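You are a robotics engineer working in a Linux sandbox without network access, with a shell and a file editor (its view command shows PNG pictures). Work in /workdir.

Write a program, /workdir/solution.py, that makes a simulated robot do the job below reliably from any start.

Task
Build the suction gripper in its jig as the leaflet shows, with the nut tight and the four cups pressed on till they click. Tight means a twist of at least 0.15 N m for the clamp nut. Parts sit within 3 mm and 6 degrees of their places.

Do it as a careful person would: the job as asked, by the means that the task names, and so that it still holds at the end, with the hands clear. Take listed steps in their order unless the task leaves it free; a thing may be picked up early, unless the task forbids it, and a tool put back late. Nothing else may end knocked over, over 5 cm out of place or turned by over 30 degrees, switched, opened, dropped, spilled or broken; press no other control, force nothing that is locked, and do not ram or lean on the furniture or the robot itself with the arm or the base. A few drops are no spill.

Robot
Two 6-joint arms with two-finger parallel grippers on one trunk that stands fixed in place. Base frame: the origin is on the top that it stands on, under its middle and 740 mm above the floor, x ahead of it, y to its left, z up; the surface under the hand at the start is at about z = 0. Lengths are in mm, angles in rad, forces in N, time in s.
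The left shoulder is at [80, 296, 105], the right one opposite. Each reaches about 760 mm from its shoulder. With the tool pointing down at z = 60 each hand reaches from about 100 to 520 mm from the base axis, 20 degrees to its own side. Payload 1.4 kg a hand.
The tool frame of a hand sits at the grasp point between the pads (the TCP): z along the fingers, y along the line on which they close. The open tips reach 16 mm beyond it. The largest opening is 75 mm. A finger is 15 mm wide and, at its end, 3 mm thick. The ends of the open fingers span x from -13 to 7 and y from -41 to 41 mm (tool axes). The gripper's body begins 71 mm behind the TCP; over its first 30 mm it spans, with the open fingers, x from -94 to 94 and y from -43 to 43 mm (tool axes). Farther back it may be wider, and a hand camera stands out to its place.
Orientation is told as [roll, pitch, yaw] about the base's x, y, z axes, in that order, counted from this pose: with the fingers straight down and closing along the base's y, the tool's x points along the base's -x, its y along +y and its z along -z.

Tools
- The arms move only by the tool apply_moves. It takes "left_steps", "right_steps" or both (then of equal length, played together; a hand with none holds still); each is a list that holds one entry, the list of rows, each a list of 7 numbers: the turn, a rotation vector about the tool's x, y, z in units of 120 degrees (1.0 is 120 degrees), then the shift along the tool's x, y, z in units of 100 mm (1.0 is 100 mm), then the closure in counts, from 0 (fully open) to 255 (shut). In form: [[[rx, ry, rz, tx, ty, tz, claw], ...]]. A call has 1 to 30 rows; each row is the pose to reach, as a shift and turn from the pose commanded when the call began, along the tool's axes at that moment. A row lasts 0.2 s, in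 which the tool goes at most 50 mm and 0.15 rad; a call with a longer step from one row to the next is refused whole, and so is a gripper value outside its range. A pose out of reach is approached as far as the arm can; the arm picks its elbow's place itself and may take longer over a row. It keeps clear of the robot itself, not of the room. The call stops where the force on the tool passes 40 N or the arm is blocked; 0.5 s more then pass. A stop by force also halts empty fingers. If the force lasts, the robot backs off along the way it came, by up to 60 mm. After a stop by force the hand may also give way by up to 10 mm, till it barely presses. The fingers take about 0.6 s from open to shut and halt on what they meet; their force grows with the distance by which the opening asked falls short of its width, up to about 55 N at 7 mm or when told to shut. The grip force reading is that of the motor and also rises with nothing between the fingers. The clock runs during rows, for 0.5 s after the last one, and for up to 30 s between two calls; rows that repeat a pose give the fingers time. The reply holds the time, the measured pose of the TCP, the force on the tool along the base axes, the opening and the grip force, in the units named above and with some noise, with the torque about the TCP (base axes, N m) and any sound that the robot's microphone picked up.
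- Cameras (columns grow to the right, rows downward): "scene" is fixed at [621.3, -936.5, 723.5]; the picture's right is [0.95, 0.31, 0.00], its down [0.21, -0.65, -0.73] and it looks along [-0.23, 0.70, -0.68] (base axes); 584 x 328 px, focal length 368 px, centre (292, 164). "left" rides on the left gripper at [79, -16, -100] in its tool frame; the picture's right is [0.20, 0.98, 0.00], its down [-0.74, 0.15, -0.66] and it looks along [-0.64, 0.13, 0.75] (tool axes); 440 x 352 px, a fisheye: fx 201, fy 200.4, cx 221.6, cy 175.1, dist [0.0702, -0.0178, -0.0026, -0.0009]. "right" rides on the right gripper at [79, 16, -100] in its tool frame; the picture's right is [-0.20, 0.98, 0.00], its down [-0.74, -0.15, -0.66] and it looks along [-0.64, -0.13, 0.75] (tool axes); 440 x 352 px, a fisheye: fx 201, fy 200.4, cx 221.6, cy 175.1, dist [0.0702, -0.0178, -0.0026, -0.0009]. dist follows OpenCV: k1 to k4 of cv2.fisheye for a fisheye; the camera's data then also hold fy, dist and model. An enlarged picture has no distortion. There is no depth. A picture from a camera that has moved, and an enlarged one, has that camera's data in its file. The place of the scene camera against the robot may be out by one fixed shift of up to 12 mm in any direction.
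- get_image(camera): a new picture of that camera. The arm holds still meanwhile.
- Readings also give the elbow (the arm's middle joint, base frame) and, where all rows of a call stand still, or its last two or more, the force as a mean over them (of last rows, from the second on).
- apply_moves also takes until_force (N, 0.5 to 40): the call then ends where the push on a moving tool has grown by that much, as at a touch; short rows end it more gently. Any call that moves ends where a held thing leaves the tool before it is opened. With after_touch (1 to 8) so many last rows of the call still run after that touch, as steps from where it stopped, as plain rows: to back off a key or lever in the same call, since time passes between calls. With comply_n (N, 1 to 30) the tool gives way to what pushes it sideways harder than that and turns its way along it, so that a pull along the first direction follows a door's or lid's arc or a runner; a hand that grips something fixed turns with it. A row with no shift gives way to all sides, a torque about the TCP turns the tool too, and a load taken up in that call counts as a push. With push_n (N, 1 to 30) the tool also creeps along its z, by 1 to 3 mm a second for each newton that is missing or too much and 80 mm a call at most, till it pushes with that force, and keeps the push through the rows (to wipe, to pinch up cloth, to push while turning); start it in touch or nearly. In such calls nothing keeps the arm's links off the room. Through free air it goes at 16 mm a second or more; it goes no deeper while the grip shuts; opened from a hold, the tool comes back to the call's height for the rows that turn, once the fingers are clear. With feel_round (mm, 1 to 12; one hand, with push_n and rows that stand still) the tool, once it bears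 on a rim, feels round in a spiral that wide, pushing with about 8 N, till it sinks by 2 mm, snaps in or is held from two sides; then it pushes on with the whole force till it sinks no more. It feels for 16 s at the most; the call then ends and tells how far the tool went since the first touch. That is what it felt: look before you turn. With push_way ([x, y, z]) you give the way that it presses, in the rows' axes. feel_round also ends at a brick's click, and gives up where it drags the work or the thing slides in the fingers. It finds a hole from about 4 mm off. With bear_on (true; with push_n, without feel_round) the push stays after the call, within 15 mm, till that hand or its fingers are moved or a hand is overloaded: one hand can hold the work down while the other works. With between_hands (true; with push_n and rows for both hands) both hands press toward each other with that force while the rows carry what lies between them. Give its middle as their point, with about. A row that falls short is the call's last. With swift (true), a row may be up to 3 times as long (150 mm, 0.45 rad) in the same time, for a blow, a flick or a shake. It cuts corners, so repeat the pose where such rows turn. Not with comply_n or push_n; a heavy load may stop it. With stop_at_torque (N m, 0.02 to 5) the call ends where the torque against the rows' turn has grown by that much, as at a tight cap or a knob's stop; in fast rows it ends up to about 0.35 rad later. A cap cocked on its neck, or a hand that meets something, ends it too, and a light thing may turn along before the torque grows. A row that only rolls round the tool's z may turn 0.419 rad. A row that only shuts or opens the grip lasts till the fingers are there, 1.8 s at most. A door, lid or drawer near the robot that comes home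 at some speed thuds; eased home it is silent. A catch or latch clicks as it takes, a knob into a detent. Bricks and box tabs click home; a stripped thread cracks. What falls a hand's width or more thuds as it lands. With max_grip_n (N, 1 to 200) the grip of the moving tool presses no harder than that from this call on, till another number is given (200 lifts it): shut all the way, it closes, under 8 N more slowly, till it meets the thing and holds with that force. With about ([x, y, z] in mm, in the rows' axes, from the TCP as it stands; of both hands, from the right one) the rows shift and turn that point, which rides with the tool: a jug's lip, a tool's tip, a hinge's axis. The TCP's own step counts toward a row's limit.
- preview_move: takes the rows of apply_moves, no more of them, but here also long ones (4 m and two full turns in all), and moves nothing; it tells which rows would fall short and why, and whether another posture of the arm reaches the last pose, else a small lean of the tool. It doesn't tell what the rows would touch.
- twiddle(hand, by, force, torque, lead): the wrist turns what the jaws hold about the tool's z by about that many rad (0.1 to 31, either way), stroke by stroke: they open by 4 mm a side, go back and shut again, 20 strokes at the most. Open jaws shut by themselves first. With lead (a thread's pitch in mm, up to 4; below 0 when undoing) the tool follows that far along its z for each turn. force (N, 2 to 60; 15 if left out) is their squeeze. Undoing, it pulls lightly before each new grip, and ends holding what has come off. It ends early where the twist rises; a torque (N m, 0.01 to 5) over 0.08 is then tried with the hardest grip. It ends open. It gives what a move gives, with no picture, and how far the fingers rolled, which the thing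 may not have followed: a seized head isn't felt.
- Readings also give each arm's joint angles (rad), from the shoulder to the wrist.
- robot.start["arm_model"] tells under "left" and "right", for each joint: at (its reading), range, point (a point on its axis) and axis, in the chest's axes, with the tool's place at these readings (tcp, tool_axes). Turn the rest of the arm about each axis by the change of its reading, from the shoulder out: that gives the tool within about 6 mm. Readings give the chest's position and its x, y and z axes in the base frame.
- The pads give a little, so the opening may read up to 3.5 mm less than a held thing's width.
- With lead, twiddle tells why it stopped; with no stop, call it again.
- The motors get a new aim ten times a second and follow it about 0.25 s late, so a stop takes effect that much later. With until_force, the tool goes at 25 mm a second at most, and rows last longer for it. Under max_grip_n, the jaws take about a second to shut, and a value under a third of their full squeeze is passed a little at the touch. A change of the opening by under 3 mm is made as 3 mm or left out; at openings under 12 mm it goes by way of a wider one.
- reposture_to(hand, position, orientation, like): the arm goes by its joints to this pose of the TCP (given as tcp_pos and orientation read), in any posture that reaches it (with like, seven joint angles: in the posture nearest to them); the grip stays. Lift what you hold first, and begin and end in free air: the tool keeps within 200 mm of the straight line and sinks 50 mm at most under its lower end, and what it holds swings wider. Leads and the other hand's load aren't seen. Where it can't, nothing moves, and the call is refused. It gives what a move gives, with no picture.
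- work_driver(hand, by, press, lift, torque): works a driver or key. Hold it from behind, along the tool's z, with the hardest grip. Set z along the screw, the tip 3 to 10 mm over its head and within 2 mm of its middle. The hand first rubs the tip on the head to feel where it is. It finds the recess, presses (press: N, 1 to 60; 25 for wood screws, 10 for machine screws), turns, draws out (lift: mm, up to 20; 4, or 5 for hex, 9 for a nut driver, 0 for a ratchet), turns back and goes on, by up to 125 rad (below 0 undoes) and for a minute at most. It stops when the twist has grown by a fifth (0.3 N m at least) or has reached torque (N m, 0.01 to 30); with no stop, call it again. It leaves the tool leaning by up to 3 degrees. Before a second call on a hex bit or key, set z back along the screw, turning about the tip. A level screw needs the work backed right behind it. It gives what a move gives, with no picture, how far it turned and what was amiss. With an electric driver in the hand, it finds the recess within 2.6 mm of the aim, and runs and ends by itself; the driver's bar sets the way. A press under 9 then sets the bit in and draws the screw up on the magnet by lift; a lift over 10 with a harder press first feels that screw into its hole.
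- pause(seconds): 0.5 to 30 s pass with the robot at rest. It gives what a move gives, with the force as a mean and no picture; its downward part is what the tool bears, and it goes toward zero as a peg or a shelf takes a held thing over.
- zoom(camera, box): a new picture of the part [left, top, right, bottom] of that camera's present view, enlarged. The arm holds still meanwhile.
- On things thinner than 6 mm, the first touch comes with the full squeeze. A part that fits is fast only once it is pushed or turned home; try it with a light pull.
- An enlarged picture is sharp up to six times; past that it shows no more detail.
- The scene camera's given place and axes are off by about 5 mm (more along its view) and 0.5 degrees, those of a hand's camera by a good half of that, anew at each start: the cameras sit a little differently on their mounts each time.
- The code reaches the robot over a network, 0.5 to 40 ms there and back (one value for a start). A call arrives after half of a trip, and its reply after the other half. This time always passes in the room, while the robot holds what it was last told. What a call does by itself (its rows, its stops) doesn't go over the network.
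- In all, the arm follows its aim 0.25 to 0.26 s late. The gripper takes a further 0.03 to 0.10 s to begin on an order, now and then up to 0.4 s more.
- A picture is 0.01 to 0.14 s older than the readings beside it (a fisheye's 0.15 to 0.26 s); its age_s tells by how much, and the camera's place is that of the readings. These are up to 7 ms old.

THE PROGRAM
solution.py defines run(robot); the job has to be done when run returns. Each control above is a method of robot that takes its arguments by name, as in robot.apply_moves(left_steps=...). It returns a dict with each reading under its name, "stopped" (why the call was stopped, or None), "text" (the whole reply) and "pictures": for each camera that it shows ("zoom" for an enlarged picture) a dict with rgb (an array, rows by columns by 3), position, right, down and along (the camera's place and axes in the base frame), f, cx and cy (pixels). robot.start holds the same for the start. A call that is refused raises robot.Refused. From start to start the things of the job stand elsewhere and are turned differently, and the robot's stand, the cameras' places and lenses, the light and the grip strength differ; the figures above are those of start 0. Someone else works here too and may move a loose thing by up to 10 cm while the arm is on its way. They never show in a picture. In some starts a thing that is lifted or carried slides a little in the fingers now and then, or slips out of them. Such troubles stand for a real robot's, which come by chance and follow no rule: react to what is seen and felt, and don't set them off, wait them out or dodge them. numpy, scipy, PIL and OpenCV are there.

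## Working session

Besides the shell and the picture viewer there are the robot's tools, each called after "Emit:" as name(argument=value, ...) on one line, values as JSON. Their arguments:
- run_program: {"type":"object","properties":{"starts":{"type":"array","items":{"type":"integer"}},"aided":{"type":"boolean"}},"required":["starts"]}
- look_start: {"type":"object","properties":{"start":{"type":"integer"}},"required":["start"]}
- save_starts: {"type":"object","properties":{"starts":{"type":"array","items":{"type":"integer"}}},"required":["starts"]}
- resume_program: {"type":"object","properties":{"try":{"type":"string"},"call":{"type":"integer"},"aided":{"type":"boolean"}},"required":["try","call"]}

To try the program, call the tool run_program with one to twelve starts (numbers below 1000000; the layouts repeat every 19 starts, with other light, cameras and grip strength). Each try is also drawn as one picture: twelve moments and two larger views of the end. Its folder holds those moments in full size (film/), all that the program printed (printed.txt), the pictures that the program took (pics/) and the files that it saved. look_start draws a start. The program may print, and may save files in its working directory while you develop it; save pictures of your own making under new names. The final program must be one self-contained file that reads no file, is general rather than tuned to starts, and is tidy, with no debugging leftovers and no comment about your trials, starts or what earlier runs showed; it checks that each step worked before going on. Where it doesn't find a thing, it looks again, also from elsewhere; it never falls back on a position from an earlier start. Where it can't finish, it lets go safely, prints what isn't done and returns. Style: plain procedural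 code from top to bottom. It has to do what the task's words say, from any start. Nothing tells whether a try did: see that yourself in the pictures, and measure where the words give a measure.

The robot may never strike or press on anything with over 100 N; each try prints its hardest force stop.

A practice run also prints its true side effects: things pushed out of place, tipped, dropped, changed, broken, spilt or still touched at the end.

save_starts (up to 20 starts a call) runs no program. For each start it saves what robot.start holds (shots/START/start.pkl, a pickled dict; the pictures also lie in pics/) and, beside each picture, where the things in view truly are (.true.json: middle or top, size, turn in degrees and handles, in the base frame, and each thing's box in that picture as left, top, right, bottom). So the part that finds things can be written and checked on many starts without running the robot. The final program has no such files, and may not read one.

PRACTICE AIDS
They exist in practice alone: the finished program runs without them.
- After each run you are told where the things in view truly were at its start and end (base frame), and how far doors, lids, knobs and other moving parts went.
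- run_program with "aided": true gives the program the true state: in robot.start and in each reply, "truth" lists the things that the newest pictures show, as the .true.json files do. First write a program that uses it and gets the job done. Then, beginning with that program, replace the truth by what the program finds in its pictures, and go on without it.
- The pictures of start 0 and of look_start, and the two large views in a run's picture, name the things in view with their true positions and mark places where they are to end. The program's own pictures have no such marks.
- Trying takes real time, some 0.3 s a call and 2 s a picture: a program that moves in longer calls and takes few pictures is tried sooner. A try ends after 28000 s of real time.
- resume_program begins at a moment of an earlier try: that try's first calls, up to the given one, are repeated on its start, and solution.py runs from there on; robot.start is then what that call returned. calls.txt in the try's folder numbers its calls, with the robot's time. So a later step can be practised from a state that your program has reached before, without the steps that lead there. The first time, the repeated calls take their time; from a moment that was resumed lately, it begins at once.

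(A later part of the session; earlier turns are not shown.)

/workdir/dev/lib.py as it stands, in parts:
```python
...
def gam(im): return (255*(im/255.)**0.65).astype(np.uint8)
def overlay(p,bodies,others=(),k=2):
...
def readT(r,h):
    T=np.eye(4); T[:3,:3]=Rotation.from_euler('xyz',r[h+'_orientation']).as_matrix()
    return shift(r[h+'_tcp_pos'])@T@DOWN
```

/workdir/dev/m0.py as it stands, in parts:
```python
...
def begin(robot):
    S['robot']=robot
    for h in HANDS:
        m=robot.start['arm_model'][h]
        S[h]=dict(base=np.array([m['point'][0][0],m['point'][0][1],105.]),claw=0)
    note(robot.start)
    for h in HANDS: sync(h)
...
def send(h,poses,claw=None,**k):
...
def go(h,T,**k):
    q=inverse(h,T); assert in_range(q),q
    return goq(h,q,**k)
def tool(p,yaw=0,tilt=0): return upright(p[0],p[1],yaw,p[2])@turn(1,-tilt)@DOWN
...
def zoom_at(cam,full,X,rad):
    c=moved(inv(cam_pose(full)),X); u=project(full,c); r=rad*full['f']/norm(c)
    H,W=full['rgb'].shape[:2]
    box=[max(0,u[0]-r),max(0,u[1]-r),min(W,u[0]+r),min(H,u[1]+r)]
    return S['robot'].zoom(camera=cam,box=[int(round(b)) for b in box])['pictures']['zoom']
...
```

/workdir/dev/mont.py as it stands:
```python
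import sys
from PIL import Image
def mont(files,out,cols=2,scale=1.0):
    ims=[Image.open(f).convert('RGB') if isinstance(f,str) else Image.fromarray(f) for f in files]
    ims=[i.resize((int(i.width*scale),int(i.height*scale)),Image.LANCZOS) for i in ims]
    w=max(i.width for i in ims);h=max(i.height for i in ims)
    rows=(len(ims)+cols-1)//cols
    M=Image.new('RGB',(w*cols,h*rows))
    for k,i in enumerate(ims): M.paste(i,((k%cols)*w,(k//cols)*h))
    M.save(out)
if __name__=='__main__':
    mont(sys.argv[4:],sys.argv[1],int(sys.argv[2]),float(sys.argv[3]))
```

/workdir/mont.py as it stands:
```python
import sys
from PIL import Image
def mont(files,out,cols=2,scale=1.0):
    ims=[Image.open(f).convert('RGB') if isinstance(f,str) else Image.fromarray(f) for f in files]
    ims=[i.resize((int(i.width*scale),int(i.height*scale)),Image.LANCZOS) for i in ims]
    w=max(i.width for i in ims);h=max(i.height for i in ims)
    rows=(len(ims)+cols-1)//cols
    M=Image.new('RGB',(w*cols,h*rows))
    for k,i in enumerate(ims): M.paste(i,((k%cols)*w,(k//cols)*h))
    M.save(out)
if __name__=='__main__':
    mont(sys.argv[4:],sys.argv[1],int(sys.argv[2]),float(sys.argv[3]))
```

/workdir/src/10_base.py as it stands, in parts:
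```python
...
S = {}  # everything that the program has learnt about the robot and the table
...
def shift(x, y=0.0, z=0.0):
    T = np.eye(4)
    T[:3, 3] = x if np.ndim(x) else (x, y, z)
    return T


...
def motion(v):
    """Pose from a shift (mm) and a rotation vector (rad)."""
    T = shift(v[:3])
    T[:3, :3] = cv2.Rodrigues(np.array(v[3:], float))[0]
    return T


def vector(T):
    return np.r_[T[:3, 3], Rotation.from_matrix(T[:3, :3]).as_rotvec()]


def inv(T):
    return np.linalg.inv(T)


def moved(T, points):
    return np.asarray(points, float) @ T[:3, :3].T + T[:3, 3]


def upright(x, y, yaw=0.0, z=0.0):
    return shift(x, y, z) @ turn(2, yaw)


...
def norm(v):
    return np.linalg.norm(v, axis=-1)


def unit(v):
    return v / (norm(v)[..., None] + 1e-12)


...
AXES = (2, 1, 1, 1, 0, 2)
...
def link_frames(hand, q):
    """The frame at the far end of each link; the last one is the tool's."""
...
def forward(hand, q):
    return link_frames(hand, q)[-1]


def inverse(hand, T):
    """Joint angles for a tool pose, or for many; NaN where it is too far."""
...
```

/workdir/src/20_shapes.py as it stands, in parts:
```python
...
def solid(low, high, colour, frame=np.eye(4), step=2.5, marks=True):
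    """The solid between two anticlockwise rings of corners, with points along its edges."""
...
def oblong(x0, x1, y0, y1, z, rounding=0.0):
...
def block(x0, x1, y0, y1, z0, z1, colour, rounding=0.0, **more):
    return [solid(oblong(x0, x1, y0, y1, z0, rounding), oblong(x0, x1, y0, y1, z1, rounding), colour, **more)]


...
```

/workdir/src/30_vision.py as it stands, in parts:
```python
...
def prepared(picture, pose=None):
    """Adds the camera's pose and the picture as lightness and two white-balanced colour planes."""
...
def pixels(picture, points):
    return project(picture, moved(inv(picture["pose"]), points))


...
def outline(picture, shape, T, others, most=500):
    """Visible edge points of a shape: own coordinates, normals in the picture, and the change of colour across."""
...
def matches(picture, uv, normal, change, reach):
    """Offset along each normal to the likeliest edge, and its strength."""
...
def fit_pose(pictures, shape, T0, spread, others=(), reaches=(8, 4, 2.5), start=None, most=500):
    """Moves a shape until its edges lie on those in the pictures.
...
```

View /tmp/a.png

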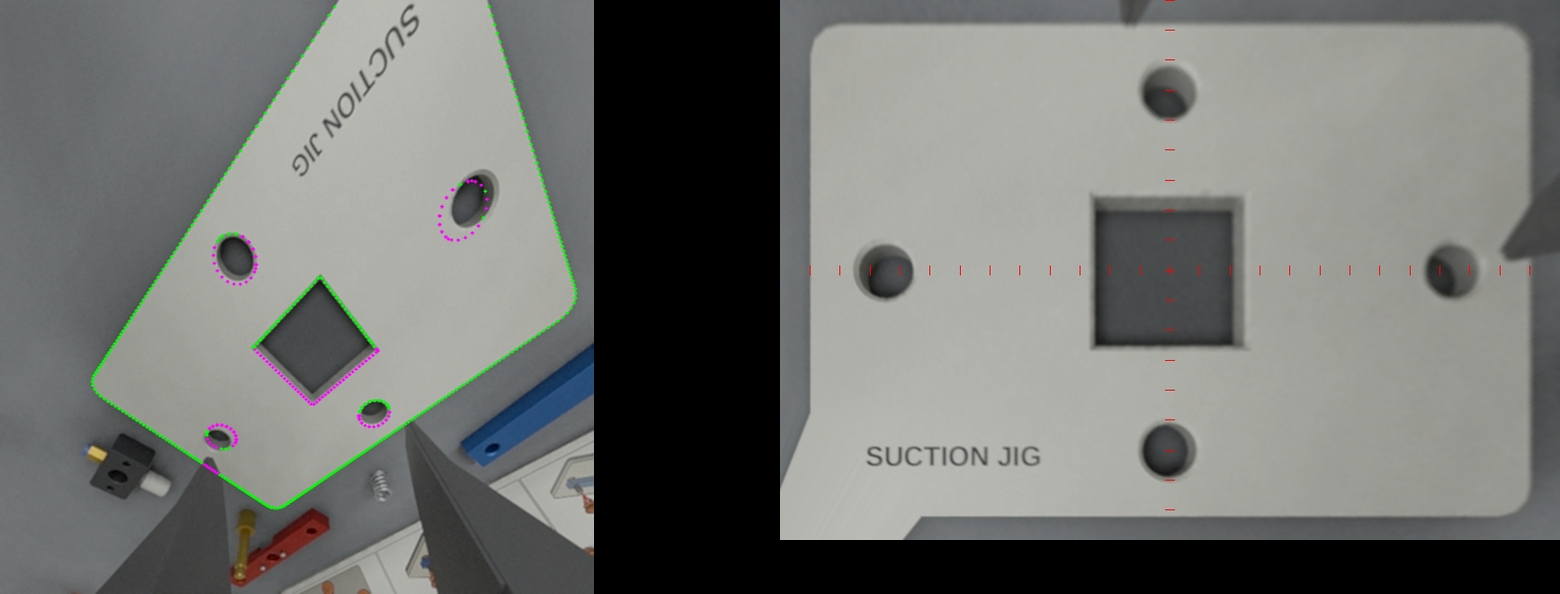

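```bash
cd /workdir; cat > /tmp/a.py <<'E'
exec(open('dev/lib.py').read())
log=pickle.load(open('runs/005_start0/log.pkl','rb'))
JT=upright(364,-202,np.radians(-45))
jig=block(-120,120,-82,82,11,23,WHITE,10)+block(-120,120,-82,82,0,11,BLACK,10)
fing=block(-60,10,37,60,-70,16,FINGER,marks=False)
out=[];last=None
for i,e in enumerate(log):
    if not e['pics']: continue
    ps=[prepared(p) for p in e['pics']]
    R=readT(e['r'],'right')
    st=None if last is None else inv(R@last@inv(R))@JT
    T,s,c=fit_pose(ps,jig,JT,[30,30,30,.2,.2,.2],reaches=(30,15,8,4,2.5,2.5) if last is None else (10,5,2.5,2.5),start=st)
    Er=inv(R)@JT@inv(T)@R
    if last is None or e['tag']!='rand': last=Er
    v=vector(Er); q=inverse('right',R)
    out.append(dict(tag=e['tag'],R=R,E=Er,s=s,c=c,q=q,told=ps[0]['told']))
    if e['tag']!='rand' and i%14 not in (3,5,8,10,12,1): continue
    print(e['tag'],q,v[:3],np.degrees(v[3:]),round(s,2),c)
pickle.dump(out,open('/tmp/cal0.pkl','wb'))
print(vector(inv(out[0]['R'])@out[0]['told']))
E
python3 /tmp/a.py | cut -c1-130 | head -64
```

```text
j0 [ 0.36  0.34  1.4   1.4  -0.01  0.  ] [-5.99  0.04  6.68] [ 0.44 -3.5   1.48] 0.95 286
j0 [ 0.36  0.34  1.4   1.4  -0.01  0.01] [-6.07  1.66  6.9 ] [ 0.47 -3.52  1.16] 0.95 286
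j0 [ 0.33  0.35  1.39  1.4  -0.01  0.01] [-6.11  1.19  6.68] [ 0.43 -3.54  1.16] 0.96 285
j0 [ 0.27  0.35  1.39  1.4  -0.01  0.01] [-5.92  0.32  6.51] [ 0.36 -3.58  1.23] 0.98 283
j0 [ 0.27  0.35  1.39  1.4  -0.01  0.01] [-6.03 -1.45  6.37] [ 0.36 -3.54  1.53] 0.98 281
j0 [ 0.3   0.35  1.39  1.39 -0.01  0.01] [-6.   -1.12  6.57] [ 0.42 -3.51  1.54] 0.97 283
j1 [ 0.31  0.4   1.39  1.4  -0.01  0.01] [-6.05 -0.88  7.34] [ 0.39 -3.59  1.55] 0.94 276
j1 [ 0.31  0.4   1.39  1.4  -0.01  0.01] [-6.03 -0.81  7.35] [ 0.4  -3.54  1.54] 0.94 276
j1 [ 0.31  0.39  1.39  1.4  -0.01  0.01] [-6.21 -0.98  7.36] [ 0.45 -3.49  1.53] 0.94 277
j1 [ 0.31  0.33  1.39  1.39 -0.01  0.01] [-6.06 -0.98  6.35] [ 0.46 -3.43  1.52] 0.97 282
j1 [ 0.31  0.33  1.39  1.39 -0.01  0.01] [-6.08 -1.04  6.37] [ 0.44 -3.45  1.52] 0.97 282
j1 [ 0.31  0.33  1.39  1.4  -0.01  0.01] [-5.96 -1.05  6.24] [ 0.42 -3.52  1.53] 0.97 282
j2 [ 0.31  0.34  1.41  1.4  -0.01  0.01] [-6.38 -0.81  6.42] [ 0.39 -3.58  1.54] 0.95 286
j2 [ 0.31  0.34  1.42  1.4  -0.01  0.01] [-6.16 -0.96  6.71] [ 0.39 -3.58  1.54] 0.95 287
j2 [ 0.31  0.34  1.41  1.4  -0.01  0.01] [-6.06 -0.62  6.58] [ 0.43 -3.52  1.53] 0.96 285
j2 [ 0.31  0.34  1.35  1.4  -0.01  0.01] [-5.91 -1.09  6.17] [ 0.45 -3.46  1.52] 0.99 276
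j2 [ 0.31  0.34  1.34  1.4  -0.01  0.01] [-5.97 -0.72  5.64] [ 0.43 -3.5   1.53] 0.99 275
j2 [ 0.31  0.34  1.35  1.4  -0.01  0.01] [-6.01 -0.8   5.54] [ 0.41 -3.54  1.53] 0.98 276
j3 [ 0.31  0.34  1.37  1.48 -0.01  0.01] [-7.29 -0.61  7.5 ] [ 0.37 -3.8   1.55] 0.95 299
j3 [ 0.31  0.35  1.37  1.49 -0.01  0.01] [-6.08 -0.95  7.56] [ 0.39 -3.58  1.57] 0.94 296
j3 [ 0.31  0.35  1.37  1.44 -0.01  0.01] [-5.94 -0.8   6.62] [ 0.42 -3.5   1.54] 0.96 296
j3 [ 0.31  0.35  1.37  1.33 -0.01  0.01] [-5.88 -0.58  5.33] [ 0.45 -3.43  1.51] 1.0 259
j3 [ 0.31  0.35  1.38  1.31 -0.01  0.01] [-6.16 -0.24  4.91] [ 0.41 -3.45  1.49] 1.0 255
j3 [ 0.31  0.35  1.38  1.36 -0.01  0.01] [-6.24 -0.27  5.75] [ 0.4  -3.54  1.43] 0.98 268
j4 [0.31 0.34 1.38 1.38 0.08 0.01] [-6.25 -0.    5.56] [ 0.32 -3.53  1.79] 1.0 241
j4 [0.31 0.35 1.38 1.39 0.09 0.01] [-6.4  -0.9   5.75] [ 0.55 -3.54  1.87] 1.0 231
j4 [0.31 0.35 1.38 1.39 0.04 0.01] [-5.97 -1.39  5.73] [ 0.63 -3.56  1.64] 1.0 282
j4 [ 0.31  0.35  1.38  1.39 -0.09  0.01] [-6.   -1.38  6.41] [ 0.69 -3.55  1.26] 0.95 279
j4 [ 0.31  0.35  1.38  1.39 -0.09  0.01] [-6.26 -0.5   6.44] [ 0.43 -3.55  1.22] 0.95 280
j4 [ 0.31  0.35  1.38  1.39 -0.04  0.01] [-6.37 -0.16  6.42] [ 0.36 -3.58  1.38] 0.96 278
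j5 [ 0.31  0.35  1.38  1.39 -0.01  0.15] [-5.75 -0.49  6.19] [-0.11 -3.58  1.41] 0.97 276
j5 [ 0.32  0.35  1.38  1.39 -0.01  0.15] [-5.94 -0.41  6.12] [-0.14 -3.59  1.62] 0.97 276
j5 [ 0.31  0.35  1.38  1.39 -0.01  0.06] [-5.95  0.16  6.35] [ 0.26 -3.59  1.5 ] 0.97 278
j5 [ 0.31  0.35  1.38  1.39 -0.01 -0.12] [-6.48 -0.38  5.96] [ 0.88 -3.48  1.56] 0.97 281
j5 [ 0.31  0.35  1.38  1.39 -0.01 -0.12] [-6.53 -0.16  6.17] [ 0.84 -3.5   1.36] 0.97 280
j5 [ 0.31  0.35  1.38  1.39 -0.01 -0.03] [-6.49 -0.28  6.28] [ 0.51 -3.56  1.39] 0.97 280
rand [ 0.52 -0.    1.62  1.17  0.15 -0.08] [-7.63  1.54  0.61] [ 0.77 -3.24  1.97] 1.0 430
rand [ 0.01 -0.12  1.78  1.37 -0.    0.44] [-7.13 -4.3   4.09] [-1.21 -3.35  1.1 ] 0.93 504
rand [ 0.51 -0.01  1.74  1.35  0.04 -0.38] [-8.43  1.66  5.02] [ 1.72 -2.98  1.75] 0.96 833
rand [ 0.21 -0.01  1.77  0.91  0.05 -0.02] [-8.04  0.01 -0.79] [ 0.39 -3.3   1.28] 1.0 337
rand [ 0.43  0.23  1.58  1.32 -0.04 -0.14] [-6.98 -0.16  6.38] [ 1.26 -3.44  1.54] 0.9 551
rand [ 0.23  0.14  1.73  1.4  -0.09  0.3 ] [-6.12 -0.93  8.71] [-0.24 -3.68  0.95] 0.77 431
rand [ 0.17 -0.35  2.01  1.03  0.32  0.83] [-11.52  -4.04  19.89] [-1.57 -3.76  2.5 ] 0.73 172
rand [ 0.13 -0.31  2.03  0.87 -0.14  0.08] [-7.71 -1.26 -1.34] [ 0.12 -3.45  0.81] 0.95 715
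rand [0.38 0.03 1.86 0.88 0.05 0.39] [-6.    0.43  0.65] [-1.02 -3.35  1.51] 0.97 409
rand [ 0.11 -0.05  1.81  1.35 -0.54 -1.23] [-5.96 -1.82  4.46] [ 2.93 -0.54 -0.5 ] 0.92 816
rand [ 0.13  0.12  1.47  1.34 -0.06 -1.01] [-5.56 -2.27  1.54] [ 3.03 -1.66  1.32] 0.97 680
rand [0.23 0.42 1.32 1.38 0.12 0.52] [-5.17 -2.59  5.46] [-1.47 -3.15  1.92] 1.0 410
rand [ 0.43  0.02  1.59  1.38  0.   -1.41] [-9.65 -3.09  1.76] [3.37 0.08 1.62] 0.98 574
rand [ 0.5  -0.41  2.15  0.91  0.14  0.5 ] [-6.47  1.65 -0.92] [-1.16 -3.21  1.78] 0.91 997
rand [ 0.24 -0.22  2.03  1.26  0.05  1.69] [-5.15 -3.07  2.81] [-3.71 -0.07  1.39] 0.92 470
rand [ 0.19 -0.25  2.12  1.19  0.05  2.04] [-5.88 -3.08  1.39] [-3.35  1.17  1.46] 0.95 417
rand [ 0.19 -0.25  2.12  1.18  0.06  2.05] [-5.72 -3.11  1.32] [-3.35  1.26  1.42] 0.96 418
rand [-0.03  0.2   1.65  1.05 -0.37  0.56] [-6.89 -5.09  1.71] [-1.41 -3.05  0.26] 0.96 375
rand [-0.03  0.29  1.39  1.46 -0.48  0.51] [-6.34 -6.42  5.06] [-1.18 -3.13 -0.1 ] 0.92 584
rand [ 0.01  0.09  1.73  1.46 -0.16  2.04] [-8.32 -0.61  3.62] [-3.43  1.28  1.04] 0.96 499
rand [ 0.   -0.23  1.83  1.2  -0.43  0.24] [-5.34 -2.83  1.22] [-0.39 -3.06 -0.09] 0.97 743
rand [-0.39 -0.38  2.2   1.24 -0.43  1.12] [-31.97  29.58 -12.52] [7.72 4.49 4.15] 0.6 335
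rand [-0.2  -0.16  1.96  1.36 -0.49  2.04] [-10.83  -2.74   0.31] [-3.22  1.29 -0.27] 0.97 612
rand [-0.44  0.12  1.45  1.45 -0.45 -0.52] [-13.62   5.5   -3.65] [ 4.49 -0.29  0.24] 0.58 458
rand [-0.22 -0.11  1.7   1.5  -0.24  2.05] [-11.52  -0.71   0.93] [-3.18  1.48  0.71] 1.0 587
rand [-0.26 -0.08  1.68  1.51 -0.18  1.93] [-10.89  -1.45   2.4 ] [-3.31  1.21  0.65] 1.0 521
rand [ 0.17 -0.39  1.95  0.8  -0.09  0.96] [-7.79  1.09 -5.02] [-2.54 -2.2   1.11] 1.0 365
rand [-0.42 -0.43  2.08  0.87 -0.55  0.31] [-9.19 -4.16 -3.9 ] [-0.67 -2.94 -0.25] 0.89 566
```

```bash
cd /workdir; cat > /tmp/b.py <<'E'
exec(open('dev/lib.py').read())
from scipy.optimize import least_squares
out=pickle.load(open('/tmp/cal0.pkl','rb'))
log=pickle.load(open('runs/005_start0/log.pkl','rb'))
h='right'
Q=np.array([inverse(h,readT(e['r'],h)) for e in log]); idx=[i for i,e in enumerate(log) if e['pics']]
Q[np.isnan(Q)]=0
ok=np.array([o['s']>0.88 for o in out])
def grav(q):
    F=link_frames(h,q); pts=[(F[0][:3,3]+F[1][:3,3])/2,(F[1][:3,3]+F[2][:3,3])/2,F[3][:3,3],moved(F[5],[-44,0,-100])]; m=[1.2,1.0,.7,.8]
    F=[shift(S[h]['base'])]+F; t=np.zeros(6)
    for j in range(6):
        for k,(p,mm) in enumerate(zip(pts,m)):
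            if j<=[1,2,3,5][k]: t[j]+=np.cross(p-F[j][:3,3],[0,0,-9.81e-3*mm])@F[j+1][:3,AXES[j]]
    return t
G=np.array([grav(Q[i]) for i in idx])
def play(b):
    x=np.zeros(6);o=[];prev=Q[0]
    for q in Q:
        x=np.clip(x-(q-prev),-np.abs(b),np.abs(b)); prev=q; o.append(x)
    return np.array(o)[idx]
def res(P):
    pl=play(P[6:12]); r=[]
    Tm=forward(h,Q[idx]+P[:6]+pl+G*P[12:18])
    W=upright(364,-202)@motion([P[24],P[25],0,0,0,P[26]])@upright(-364,202)
    for k,o in enumerate(out):
        v=vector(inv(W@o['R']@o['E'])@Tm[k]@motion(P[18:24])); r.append(v*[1,1,1,200,200,200])
    return np.array(r)[ok]
pri=np.r_[[.1]*6,[.02]*6,[.01]*6,[3,3,3,.006,.006,.006],[.4,.4,.006]]
r=least_squares(lambda P:np.r_[res(P).ravel()/.4,P/pri],np.r_[[0]*6,[.002]*6,[0]*15],loss='soft_l1',x_scale=pri)
P=r.x; print('off',P[:6]*1000,'\nplay',P[6:12]*1000,'\ncomp',P[12:18]*1000,'\nmount',P[18:21],P[21:24]*1000,P[24:])
R=res(P); print(R[:84].std(0),R[84:].std(0)); print(R[84:110]); print(G.min(0),G.max(0))
print(R[:84:2][:,[0,1,2]].T)
E
python3 /tmp/b.py
```

```text
off [ -2.57  -3.84 -18.32 -54.81   8.7   25.82] 
play [ 2.64 -0.32  0.53  0.68  2.09  0.81] 
comp [ 0.    0.55  2.31  1.83 -8.24 -0.  ] 
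mount [-6.27 -3.47  6.32] [ 1.12 -0.1   0.47] [15.92  0.19 -0.  ]
[0.22 0.21 0.15 0.16 0.16 0.13] [1.45 2.17 0.8  1.48 0.87 0.75]
[[ -0.34  -0.15  -0.12  -0.14  -0.42   0.56]
 [  0.28  -0.29   0.21   0.64  -0.7    0.39]
 [  0.07   0.07  -0.24  -0.1   -0.6   -0.01]
 [  0.43  -1.01   0.13  -0.02  -0.32   0.51]
 [ -0.08   0.52  -0.14  -0.51   0.09  -0.16]
 [ -0.04   0.02  -0.22   0.26   0.12   0.2 ]
 [ -0.61  -0.     0.08   0.38   0.06   0.57]
 [ -0.7    0.65   0.12   0.26  -0.14   0.03]
 [  0.24  -0.2    0.3    0.39   0.42   0.02]
 [ -0.56   0.2    0.55   0.52  -0.1    0.04]
 [  0.27   0.91  -0.29   0.84  -0.77   0.05]
 [ -0.27   0.34  -0.45  -0.28   0.01   0.7 ]
 [  0.11   0.22  -0.35   0.28  -0.19   0.13]
 [  0.12   0.15   0.2   -0.09   0.09  -0.13]
 [ -0.15   0.32   0.13   0.12   0.24   0.49]
 [ -0.04   0.11   0.43   0.61   0.04   0.05]
 [  0.15   0.03   0.33   0.3    0.41   0.17]
 [ -0.42  -1.49   1.21   0.63   0.3   -0.33]
 [  0.26   0.45   0.03   0.3   -0.16  -0.1 ]
 [ -0.06   0.37   1.23   0.53  -0.76   0.21]
 [  0.62   0.11   0.09  -0.34  -0.41  -0.2 ]
 [  0.2   -0.    -0.11  -0.07  -0.81   0.03]
 [ -0.09   0.01  -0.23   0.02  -0.2    0.3 ]
 [ -0.13  -0.38   0.     0.52   0.19  -0.66]
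 [ -0.72  -0.46   0.33  -0.2   -0.46  -0.17]
 [ -8.53 -12.71  -3.88  -8.26   4.64   3.85]]
[ 0.    1.91  4.72 -0.23 -0.15 -0.  ] [0.   8.22 5.96 1.16 0.34 0.  ]
[[-0.21 -0.22 -0.48 -0.3  -0.06 -0.21 -0.02 -0.16 -0.22  0.06  0.46  0.16 -0.09 -0.15 -0.02 -0.04 -0.14 -0.   -0.28  0.07 -0.25  0.91  0.28 -0.28 -0.11 -0.17 -0.09  0.09 -0.09  0.32  0.13  0.11
   0.12  0.01  0.32  0.01 -0.02 -0.04  0.02  0.02  0.03  0.27]
 [-0.03 -0.1   0.17  0.08 -0.02  0.26  0.06  0.21  0.02 -0.05 -0.24  0.13  0.2   0.23  0.11  0.25  0.18  0.26 -0.03 -0.07  0.02 -0.09  0.25  0.15  0.1  -0.49 -0.3  -0.17 -0.18 -0.12 -0.1  -0.24
   0.1  -0.01 -0.06  0.05 -0.2  -0.13 -0.57 -0.41 -0.28 -0.19]
 [-0.26 -0.33 -0.06 -0.04  0.06  0.01 -0.21 -0.1  -0.   -0.13 -0.08 -0.14 -0.17 -0.05  0.1  -0.15  0.03 -0.21  0.04  0.1   0.14 -0.34 -0.01 -0.05  0.05  0.04  0.1   0.02  0.17  0.02  0.29  0.24
   0.11 -0.15 -0.17  0.02  0.11  0.03 -0.04  0.1   0.06  0.01]]
```

```bash
cd /workdir; python3 - <<'E'
s=open('/tmp/b.py').read()
s=s[:s.index('def res')]+'''
ok&=np.array([vector(o['E'])[0]>-12 for o in out])
L0=np.array(LINKS,float)
def res(P):
    global LINKS
    pl=play(P[6:12]); r=[]
    LINKS=L0+P[30:48].reshape(6,3)
    Tm=shift(S[h]['base'])@motion(P[24:30])@shift(-S[h]['base'])@forward(h,Q[idx]+P[:6]+pl+G*P[12:18])
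    LINKS=L0
    for k,o in enumerate(out):
        v=vector(inv(o['R']@o['E'])@Tm[k]@motion(P[18:24])); r.append(v*[1,1,1,200,200,200])
    return np.array(r)[ok]
for name,b,l,m in [('base shift',[20,20,20,1e-5,1e-5,.006],1e-3,3),('base all',[20,20,20,.03,.03,.006],1e-3,3),('links',[.5,.5,.3,1e-5,1e-5,.006],10,3),('all',[20,20,20,.03,.03,.006],3,3)]:
    pri=np.r_[[.1]*6,[.02]*6,[.01]*6,[m,m,m,.006,.006,.006],b,[l]*18]
    r=least_squares(lambda P:np.r_[res(P).ravel()/.3,P/pri],np.r_[[0]*6,[.002]*6,[0]*36],loss='soft_l1',x_scale=pri,max_nfev=15)
    P=r.x; print(name,r.cost,'\\noff',P[:6]*1000,'play',P[6:12]*1000,'\\ncomp',P[12:18]*1000,'mount',P[18:21],P[21:24]*1000,'base',P[24:27],P[27:30]*1000,'\\n',P[30:])
    R=res(P); print(R[:84].std(0),R[84:].std(0))
'''
open('/tmp/c.py','w').write(s)
E
python3 /tmp/c.py
```

```text
base shift 506.09543604365405 
off [  2.18  -1.58   2.26 -57.82   8.28  25.89] play [2.6  0.41 0.79 1.03 1.25 0.78] 
comp [ 0.    0.16 -1.02  0.11 -3.95 -0.  ] mount [-7.27 -4.34  6.08] [ 0.82 -0.12  0.84] base [-16.44  -1.02   0.49] [-0.   -0.    0.01] 
 [-0. -0.  0. -0. -0. -0.  0. -0. -0.  0. -0.  0.  0.  0.  0. -0. -0.  0.]
[0.26 0.22 0.16 0.19 0.19 0.13] [1.55 2.27 0.98 1.53 0.86 0.74]
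base all 472.0596010250076 
off [  1.87   3.98   6.35 -57.45   4.74  26.02] play [2.56 0.4  0.82 1.18 1.82 0.79] 
comp [ 0.    0.12 -1.45  0.95 -1.61  0.  ] mount [-7.26 -4.53  6.08] [ 0.29 -0.97  0.87] base [-15.72  -1.31   0.34] [-2.46 -7.87  0.01] 
 [-0. -0.  0. -0. -0. -0.  0. -0. -0.  0. -0.  0.  0. -0.  0. -0. -0.  0.]
[0.26 0.21 0.16 0.15 0.19 0.12] [1.55 2.3  0.93 1.58 0.84 0.72]
links 591.5177224272704 
off [  1.91   1.2  -10.9  -54.16   8.88  26.44] play [2.48 0.23 0.7  1.   1.87 0.75] 
comp [ 0.    0.35 -0.18  3.32 -1.15 -0.  ] mount [-0.63 -0.23 -0.21] [0.8  0.6  0.13] base [-0.17 -0.04  0.  ] [-0.   -0.    0.01] 
 [-13.49  -0.51   1.34   0.46  -0.51  -2.91   1.86  -0.51  -0.42   1.22  -0.51   7.8    1.22   4.6   -2.33  -7.01  -2.57  -2.33]
[0.22 0.46 0.23 0.16 0.17 0.13] [1.97 2.73 1.16 1.46 0.87 0.75]
all 351.70878120518125 
off [  2.3    9.05  -6.72 -54.59   4.91  26.95] play [2.51 0.3  0.74 1.27 1.92 0.78] 
comp [-0.    0.13 -0.5   1.56 -0.6  -0.  ] mount [-3.2  -1.8   1.71] [ 0.22 -0.4   0.41] base [-13.78  -2.02   0.17] [-2.38 -8.26  0.01] 
 [-0.69  0.05  0.    0.05  0.05 -0.32  0.3   0.05 -0.52  0.4   0.05  0.6   0.4  -0.07  1.71 -3.2  -1.8   1.71]
[0.24 0.21 0.16 0.15 0.18 0.12] [1.6  2.19 0.75 1.55 0.85 0.72]
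```

```bash
cd /workdir
cat src/10_base.py dev/m0.py > solution.py; cat >> solution.py <<'E'
LAG=np.array([6,19,17,18,14,12])/1000
def run(robot):
    np.set_printoptions(precision=2,suppress=True,linewidth=200)
    begin(robot); h='right'; log=[]
    sc=robot.start['pictures']['scene']
    v=np.arctan2(sc['along'][1],sc['along'][0])
    for claw in [0,255]:
      for yaw in [v-np.pi/2,v-np.pi]:
        go(h,tool([380,-430,105],yaw),claw=claw,hold=5)
        log.append(dict(name='grip',read=S[h]['read'],z=zoom_at('scene',sc,moved(S[h]['read'],[-10,0,-60]),110)))
    go(h,tool([380,-330,130],0,0.2),claw=0)
    for claw in [0,100,200,255]:
        go(h,tool([340,-180,110],-0.5,0.1),claw=claw,hold=6)
        log.append(dict(name='fing',gap=S[h]['gap'],read=S[h]['read'],full=robot.get_image(camera=h)['pictures'][h],z=robot.zoom(camera=h,box=[140,110,310,260])['pictures']['zoom']))
    pickle.dump(log,open('log.pkl','wb'))
    rng=np.random.default_rng(1)
    def err(T): return vector(T@inv(S[h]['read']))[3:]*1000, S[h]['read'][:3,3]-T[:3,3]
    for name,amps,rep in [('d1',np.linspace(1.8,0.6,14),1),('d2',np.linspace(1.5,0.7,8),2),('d3',np.linspace(2.5,0.8,24),1),('d4',np.linspace(1.4,0.8,14),2)]:
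        E=[]
        for k in range(6):
            T=tool(np.array([370,-220,110])+rng.uniform(-15,15,3),0.2,0.2); q=inverse(h,T)
            go(h,T,hold=0)
            rows=[forward(h,q+LAG*a*(-1)**i) for i,a in enumerate(amps) for _ in range(rep)]+[T]
            send(h,rows)
            E.append(np.r_[err(T)[1],(S[h]['q']-q)*1000])
        print(name); print(np.array(E))
    for name,pw,gain in [('p1',1,1.0),('p2',2,1.0),('p3',3,1.0)]:
        print(name)
        for k in range(4):
            T=tool(np.array([370,-220,110])+rng.uniform(-15,15,3),0.2,0.2); q=inverse(h,T)
            go(h,T,hold=0); line=[]
            for it in range(5):
                d=q-S[h]['q']
                c=q+LAG*np.sign(d)*(np.abs(d)>0.001)
                send(h,[forward(h,c)]*pw+[T])
                line.append(round(float(norm(err(T)[1])),1))
            print(line,(S[h]['q']-q)*1000)
E
```

```text
(no output)
```

Emit:
run_program(starts=[11], aided=true)

```text
start 11: the program crashed; ended at 31 s after 25 calls; force stops 0; side effects: none; picture: runs/008_start11/film.png
truly, at the start (base frame, mm): square hub middle [89.0, -151.0, 35.0], turned 159.0 degrees; long arm middle [374.0, -28.0, 8.0], turned -51.0 degrees; short arm middle [687.0, -168.0, 11.0], turned -49.0 degrees; vacuum ejector middle [653.0, -381.0, 11.0], turned 134.0 degrees; cup stem middle [245.0, -297.0, 36.0], turned 95.0 degrees; coil spring middle [208.0, -56.0, 12.0], turned 22.0 degrees; cup stem middle [73.0, 46.0, 36.0], turned 8.0 degrees; coil spring middle [187.0, 22.0, 12.0], turned 146.0 degrees; cup stem middle [297.0, -28.0, 36.0], turned 55.0 degrees; cup stem middle [230.0, -15.0, 36.0], turned 62.0 degrees; coil spring middle [80.0, -33.0, 12.0], turned -16.0 degrees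; clamp nut middle [500.0, -372.0, 9.0], turned 59.0 degrees; suction cup middle [656.0, -508.0, 16.0], turned 2.0 degrees; suction cup middle [335.0, -363.0, 16.0], turned 160.0 degrees; suction cup middle [570.0, -176.0, 16.0], turned -9.0 degrees; suction cup middle [430.0, -509.0, 16.0], turned -121.0 degrees
truly, at the end (base frame, mm): square hub middle [89.0, -151.0, 35.0], turned 159.0 degrees; long arm middle [374.0, -28.0, 8.0], turned -51.0 degrees; short arm middle [687.0, -168.0, 11.0], turned -49.0 degrees; vacuum ejector middle [653.0, -381.0, 11.0], turned 134.0 degrees; cup stem middle [245.0, -297.0, 36.0], turned 95.0 degrees; coil spring middle [208.0, -56.0, 12.0], turned 22.0 degrees; cup stem middle [73.0, 46.0, 36.0], turned 8.0 degrees; coil spring middle [187.0, 22.0, 12.0], turned 146.0 degrees; cup stem middle [297.0, -28.0, 36.0], turned 55.0 degrees; cup stem middle [230.0, -15.0, 36.0], turned 62.0 degrees; coil spring middle [80.0, -33.0, 12.0], turned -16.0 degrees; clamp nut middle [500.0, -372.0, 9.0], turned 59.0 degrees; suction cup middle [656.0, -508.0, 16.0], turned 2.0 degrees; suction cup middle [335.0, -363.0, 16.0], turned 160.0 degrees; suction cup middle [570.0, -176.0, 16.0], turned -9.0 degrees; suction cup middle [430.0, -509.0, 16.0], turned -121.0 degrees
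Traceback (most recent call last):
  File "solution.py", line 212, in run
    send(h,rows)
    ~~~~^^^^^^^^
  File "solution.py", line 157, in send
    r=note(S['robot'].apply_moves(**{h+'_steps':[rows]},**k))
           ~~~~~~~~~~~~~~~~~~~~~~^^^^^^^^^^^^^^^^^^^^^^^^^^^
Refused: row 2 steps farther than a row can; nothing moved
```

```bash
cd /workdir; cat runs/008*/printed.txt | head -32
```

```text
Traceback (most recent call last):
  File "solution.py", line 212, in run
    send(h,rows)
    ~~~~^^^^^^^^
  File "solution.py", line 157, in send
    r=note(S['robot'].apply_moves(**{h+'_steps':[rows]},**k))
           ~~~~~~~~~~~~~~~~~~~~~~^^^^^^^^^^^^^^^^^^^^^^^^^^^
Refused: row 2 steps farther than a row can; nothing moved
```

```bash
cd /workdir; sed -i 's/q+LAG\*a\*(-1)\*\*i/q+LAG*np.array([1,1,-1,1,1,1])*a*(-1)**i/' solution.py; python3 - <<'E'
s=open('solution.py').read()
a=s.index("    sc=robot.start['pictures']"); b=s.index("    rng=np.random")
open('solution.py','w').write(s[:a]+s[b:])
exec(open('dev/lib.py').read())
log=pickle.load(open('runs/008_start11/log.pkl','rb'))
ims=[]
for e in log[:4]:
    p=prepared(e['z']); im=gam(p['rgb'])[:,100:480].copy(); T=e['read']
    for v in range(-100,101,20):
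        for w in range(-160,21,20):
            P=[v,0,w] if len(ims)%2==0 else [0,v,w]
            u=pixels(p,moved(T,P))-[100,0]; cv2.circle(im,tuple(u.round().astype(int)),2 if v==0 or w==0 else 1,(255,0,0),-1)
    ims.append(im)
mont(ims,'/tmp/a.png',4,1.1)
mont([gam(e['z']['rgb']) for e in log[4:]],'/tmp/b.png',4,.9); print([e['gap'] for e in log[4:]])
E
```

```text
[75.0, 46.0, 16.0, 0.0]
```

Emit:
resume_program(try="008_start11", call=23, aided=true)

```text
start 11: the program ran to its end; ended at 245 s after 122 calls; force stops 0; side effects: none; picture: runs/009_start11/film.png
truly, at the start (base frame, mm): square hub middle [89.0, -151.0, 35.0], turned 159.0 degrees; long arm middle [374.0, -28.0, 8.0], turned -51.0 degrees; short arm middle [687.0, -168.0, 11.0], turned -49.0 degrees; vacuum ejector middle [653.0, -381.0, 11.0], turned 134.0 degrees; cup stem middle [245.0, -297.0, 36.0], turned 95.0 degrees; coil spring middle [208.0, -56.0, 12.0], turned 22.0 degrees; cup stem middle [73.0, 46.0, 36.0], turned 8.0 degrees; coil spring middle [187.0, 22.0, 12.0], turned 146.0 degrees; cup stem middle [297.0, -28.0, 36.0], turned 55.0 degrees; cup stem middle [230.0, -15.0, 36.0], turned 62.0 degrees; coil spring middle [80.0, -33.0, 12.0], turned -16.0 degrees; clamp nut middle [500.0, -372.0, 9.0], turned 59.0 degrees; suction cup middle [656.0, -508.0, 16.0], turned 2.0 degrees; suction cup middle [335.0, -363.0, 16.0], turned 160.0 degrees; suction cup middle [570.0, -176.0, 16.0], turned -9.0 degrees; suction cup middle [430.0, -509.0, 16.0], turned -121.0 degrees
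truly, at the end (base frame, mm): square hub middle [89.0, -151.0, 35.0], turned 159.0 degrees; long arm middle [374.0, -28.0, 8.0], turned -51.0 degrees; short arm middle [687.0, -168.0, 11.0], turned -49.0 degrees; vacuum ejector middle [653.0, -381.0, 11.0], turned 134.0 degrees; cup stem middle [245.0, -297.0, 36.0], turned 95.0 degrees; coil spring middle [208.0, -56.0, 12.0], turned 22.0 degrees; cup stem middle [73.0, 46.0, 36.0], turned 8.0 degrees; coil spring middle [187.0, 22.0, 12.0], turned 146.0 degrees; cup stem middle [297.0, -28.0, 36.0], turned 55.0 degrees; cup stem middle [230.0, -15.0, 36.0], turned 62.0 degrees; coil spring middle [80.0, -33.0, 12.0], turned -16.0 degrees; clamp nut middle [500.0, -372.0, 9.0], turned 59.0 degrees; suction cup middle [656.0, -508.0, 16.0], turned 2.0 degrees; suction cup middle [335.0, -363.0, 16.0], turned 160.0 degrees; suction cup middle [570.0, -176.0, 16.0], turned -9.0 degrees; suction cup middle [430.0, -509.0, 16.0], turned -121.0 degrees
d1
[[-1.65 -0.41  0.68  5.67  3.6  -7.13 14.75 12.32  6.75]
 [ 1.24  0.15 -1.6   5.45  1.66  4.43 -9.68 13.4   6.3 ]
 [ 1.07 -1.78 -4.09  0.04  8.99  5.25 -7.88 11.21 -2.86]
 [-0.93 -1.61 -3.44 -3.13  9.66  2.57  2.91  1.16 -2.83]
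 [-5.79 -1.25 -2.7   2.8  -0.97 11.67 11.7   3.92  4.08]
 [-2.5  -0.82 -4.09  4.01  7.04  7.93  2.31 10.95  6.96]]
d2
[[-0.3  -1.87 -1.91 -3.02  0.35  7.13 -4.3   4.89  0.  ]
 [ 0.69 -0.96 -2.22 -2.42  3.55  4.7  -6.17  1.42 -2.35]
 [-2.25 -1.24 -2.94 -1.33  4.96  5.36  4.77  1.05 -0.15]
 [-0.41 -0.62 -1.4   0.91  0.86  4.51 -2.23  5.3   1.89]
 [-1.88 -0.88 -2.5  -0.01  4.76  4.23  4.06  2.97  1.02]
 [ 0.2  -0.39 -1.52 -2.96  2.99  2.37 -2.51 -2.76  2.03]]
d3
[[-2.69 -0.36 -2.08 -0.4   4.02  3.59  7.22 -3.2  -1.2 ]
 [ 1.13  0.46 -1.48 -0.51  4.55  0.74 -5.48 -2.69 -3.45]
 [-0.29  0.2  -2.2   3.22  4.92  2.82 -1.58  5.26  2.22]
 [-1.28 -0.63 -1.79  0.39  6.1  -0.23  6.24  2.09 -1.46]
 [-2.44 -0.69 -2.4   0.37  6.55  1.85  8.71  0.41 -0.33]
 [-0.01 -0.15 -2.57  3.    5.68  3.29 -2.83  7.28  1.99]]
d4
[[-0.74 -0.65 -1.86  1.1   2.47  4.49 -0.86  4.9   0.13]
 [-1.74 -0.4  -2.36 -1.63  4.55  3.63  3.55 -4.18 -1.43]
 [-0.92  0.09 -0.87  2.96 -0.41  3.87 -0.41  4.35  1.93]
 [-2.2  -0.37 -2.56 -0.82  3.21  6.13  2.51 -2.47  2.31]
 [-0.36  0.82 -2.15  2.08  2.4   5.74 -5.17 -0.6   3.06]
 [-2.11 -0.72 -2.17  1.64  5.02  2.32  6.72  4.97  0.66]]
p1
[6.1, 5.8, 5.4, 5.2, 5.1] [-3.83  4.29 12.43 -6.69  1.36 -6.64]
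[6.2, 4.8, 3.9, 3.9, 3.9] [ -3.83   9.57  -0.54 -10.39  -5.07  -5.73]
[4.8, 4.7, 3.4, 3.4, 3.4] [-0.05 -5.3   8.79  4.23 -4.17 -2.88]
[4.5, 4.4, 4.2, 4.2, 4.2] [-1.32  8.8   0.19 12.66 -5.32 -2.94]
p2
[1.0, 1.0, 1.0, 0.9, 0.9] [ 3.69 -1.15  3.6  -1.38  6.32  6.56]
[2.5, 3.0, 2.8, 2.8, 2.7] [-2.08  6.79  0.09  6.99 -3.22 -2.9 ]
[2.4, 1.5, 1.7, 1.0, 0.9] [ 2.18  0.16  2.92 -2.02  2.61  3.12]
[1.7, 1.8, 1.9, 1.7, 1.7] [-2.12  5.86 -0.94  4.99 -2.61 -1.02]
p3
[3.7, 3.4, 3.2, 1.6, 0.4] [-1.37  1.22 -0.97  2.53 -3.28 -0.32]
[1.0, 1.7, 0.5, 0.6, 0.8] [ 1.38 -1.09  0.31 -1.35 -2.21 -1.62]
[1.4, 1.8, 1.6, 1.8, 1.3] [ 2.22  2.74  0.61 -0.35 -0.12  0.25]
[3.6, 3.0, 1.6, 1.2, 0.9] [-0.46  2.56  0.52 -0.2  -2.06  0.56]
```

View /tmp/a.png

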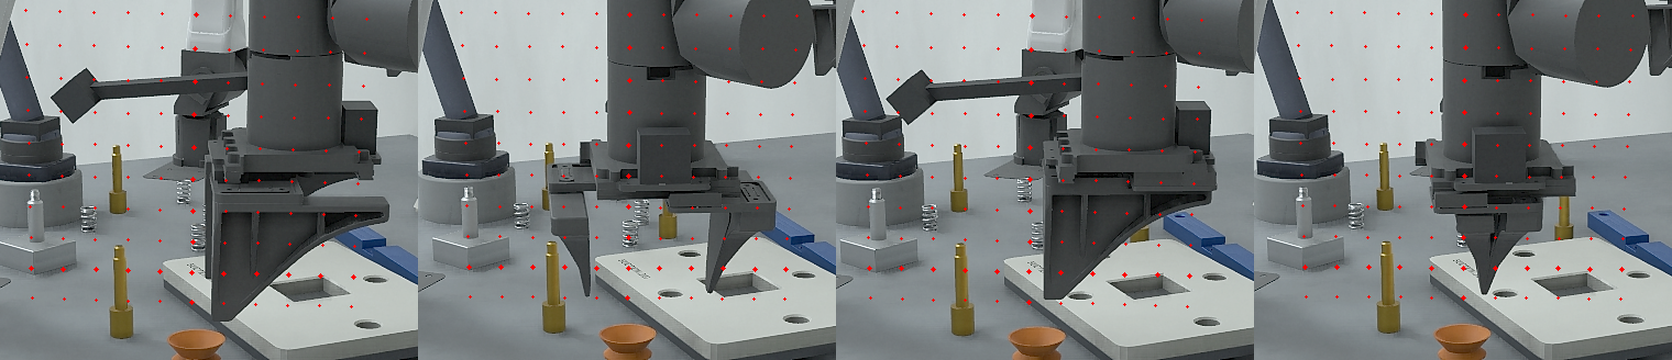

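View /tmp/b.png

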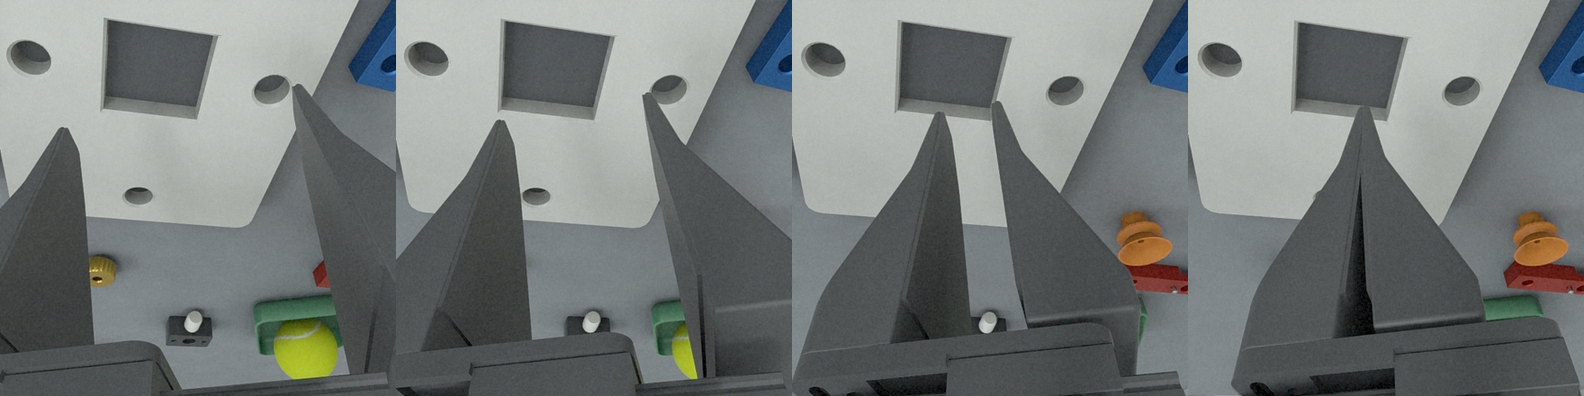

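```bash
cd /workdir; cat >> dev/lib.py <<'E'
def cost(views,reach=3):
    tot=0;n=0
    for p,sh,T,others in views:
        pts,nr,ch=outline(p,sh,T,others,2000)
        if not len(pts): continue
        off,st=matches(p,pixels(p,moved(T,pts)),nr,ch,reach)
        tot+=np.sum(np.where(st>1.5,1-np.exp(-(off/(reach/2.5))**2),1)); n+=len(pts)
    return tot/n
def descend(f,x,steps,rounds=6,shrink=.6):
    x=np.array(x,float); steps=np.array(steps,float)*np.ones(len(x)); best=f(x)
    for r in range(rounds):
        for i in range(len(x)):
            if not steps[i]: continue
            for s in (1,-1):
                moved_=False
                while True:
                    y=x.copy(); y[i]+=s*steps[i]; c=f(y)
                    if c<best: best,x,moved_=c,y,True
                    else: break
                if moved_: break
        steps*=shrink
    return x,best
E
cat > /tmp/a.py <<'E'
exec(open('dev/lib.py').read())
log=pickle.load(open('runs/008_start11/log.pkl','rb'))[4:]
ps=[prepared(e['z']) for e in log]
for p,e in zip(ps,log): p['pose']=inv(e['read'])@p['told']
def ray(p,u): return unit(p['pose'][:3,:3]@[(u[0]/.9-p['cx'])/p['f'],(u[1]/.9-p['cy'])/p['f'],1])
def tri(obs):
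    A=[];b=[]
    for k,side,u in obs:
        p=ps[k]; d=ray(p,(u[0]-396*k,u[1])); o=p['pose'][:3,3]-[0,side*log[k]['gap']/2,0]
        M=np.eye(3)-np.outer(d,d); A.append(M); b.append(M@o)
    A=np.vstack(A);b=np.concatenate(b); x=np.linalg.lstsq(A,b,rcond=None)[0]; return x,np.abs(A@x-b).max().round(1)
print('tipL',tri([(0,-1,(65,128)),(1,-1,(500,120)),(2,-1,(939,112)),(3,-1,(1362,106))]))
print('tipR',tri([(0,1,(296,85)),(1,1,(647,93)),(2,1,(996,101)),(3,1,(1366,105))]))
print('kinkR',tri([(0,1,(343,135)),(1,1,(682,143)),(2,1,(1021,154)),(3,1,(1385,160))]))
print('kinkL',tri([(1,-1,(470,180)),(2,-1,(914,172)),(3,-1,(1341,168))]))
print('shoulderL',tri([(2,-1,(820,296)),(3,-1,(1254,277))]))
print('shoulderR',tri([(2,1,(1119,261)),(3,1,(1477,277))]))
print('backL',tri([(0,-1,(79,152)),(1,-1,(511,143)),(2,-1,(946,134))]))
print(ps[0]['pose'][:3,3])
for k,side,u in [(0,-1,(79,152)),(0,-1,(94,345)),(1,-1,(531,335)),(0,1,(294,104)),(0,1,(346,370))]:
    p=ps[k]; d=ray(p,(u[0]-396*k,u[1])); o=p['pose'][:3,3]; y=side*log[k]['gap']/2
    print(o+d*(y-o[1])/d[1])
E
python3 /tmp/a.py
```

```text
tipL (array([ 8.56, -3.2 , 15.22]), np.float64(0.5))
tipR (array([ 7.2 , -1.49, 18.03]), np.float64(0.3))
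kinkR (array([  8.73,   4.59, -12.71]), np.float64(0.4))
kinkL (array([  7.83,  -8.42, -12.3 ]), np.float64(0.4))
shoulderL (array([ 22.97, -15.83, -58.39]), np.float64(0.9))
shoulderR (array([ 11.1 ,  21.17, -52.95]), np.float64(0.9))
backL (array([-6.75, -5.76, 22.98]), np.float64(0.9))
[  78.9    16.37 -100.26]
[  0.59 -37.5   10.81]
[-37.39 -37.5  -37.43]
[-33.13 -23.   -37.99]
[-11.04  37.5   34.71]
[-62.4   37.5  -40.91]
```

```bash
cd /workdir; cat > /tmp/a.py <<'E'
exec(open('dev/lib.py').read())
log=pickle.load(open('runs/008_start11/log.pkl','rb'))[4:]
ps=[prepared(e['z']) for e in log]
for p,e in zip(ps,log): p['pose']=inv(e['read'])@p['told']
import builtins
def fingers(gap,P):
    # z, back x, front x, inner y, outer y
    lv=[(-42,P[0],7,P[1],P[2]),(P[3],P[4],7,0,P[5]),(13.5,P[6],7,0,P[7]),(16,P[8],P[9],0,P[10])]
    out=[]
    for side in (1,-1):
        rings=[oblong(b,f,*sorted([side*(gap/2+i),side*(gap/2+o)]),z) for z,b,f,i,o in lv]
        out+=[solid(a,b,(20,20,20),step=1) for a,b in zip(rings,rings[1:])]
    return out
back=[(block(-500,500,-500,500,100,101,WHITE,marks=False),np.eye(4))]
def f(x): return cost([(p,fingers(e['gap'],x[3:]),shift(x[:3]),back) for p,e in zip(ps,log)],R)
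x=np.array([1,-2.3,.5,-45,2,18,-13,-22,6.5,-2,2.5,0,6,1.8])
for R in (8,4,3):
    x,c=descend(f,x,[R/8]*3+[R/2]+[R/6]*10,rounds=3); print(x,c)
mont([overlay(p,[(fingers(e['gap'],x[3:]),shift(x[:3]))],back,1.5)[50:520,30:630] for p,e in zip(ps,log)],'/tmp/a.png',3,.8)
E
time python3 /tmp/a.py
```

```text
[  2.    -2.3    0.5  -45.     1.52  19.33 -11.67 -28.88   6.5   -7.33   2.02   0.85   5.52   0.84] 0.4320462257531998
[  2.    -2.3    0.68 -45.     1.76  19.09 -11.93 -28.     6.5   -7.33   2.02   0.85   5.52   1.51] 0.5507698144576053
[  2.    -2.3    0.68 -45.     1.76  19.09 -11.93 -27.88   6.5   -7.33   2.02   0.85   5.52   0.01] 0.607408265163919
real	0m49.756s
user	0m49.667s
sys	0m0.212s
```

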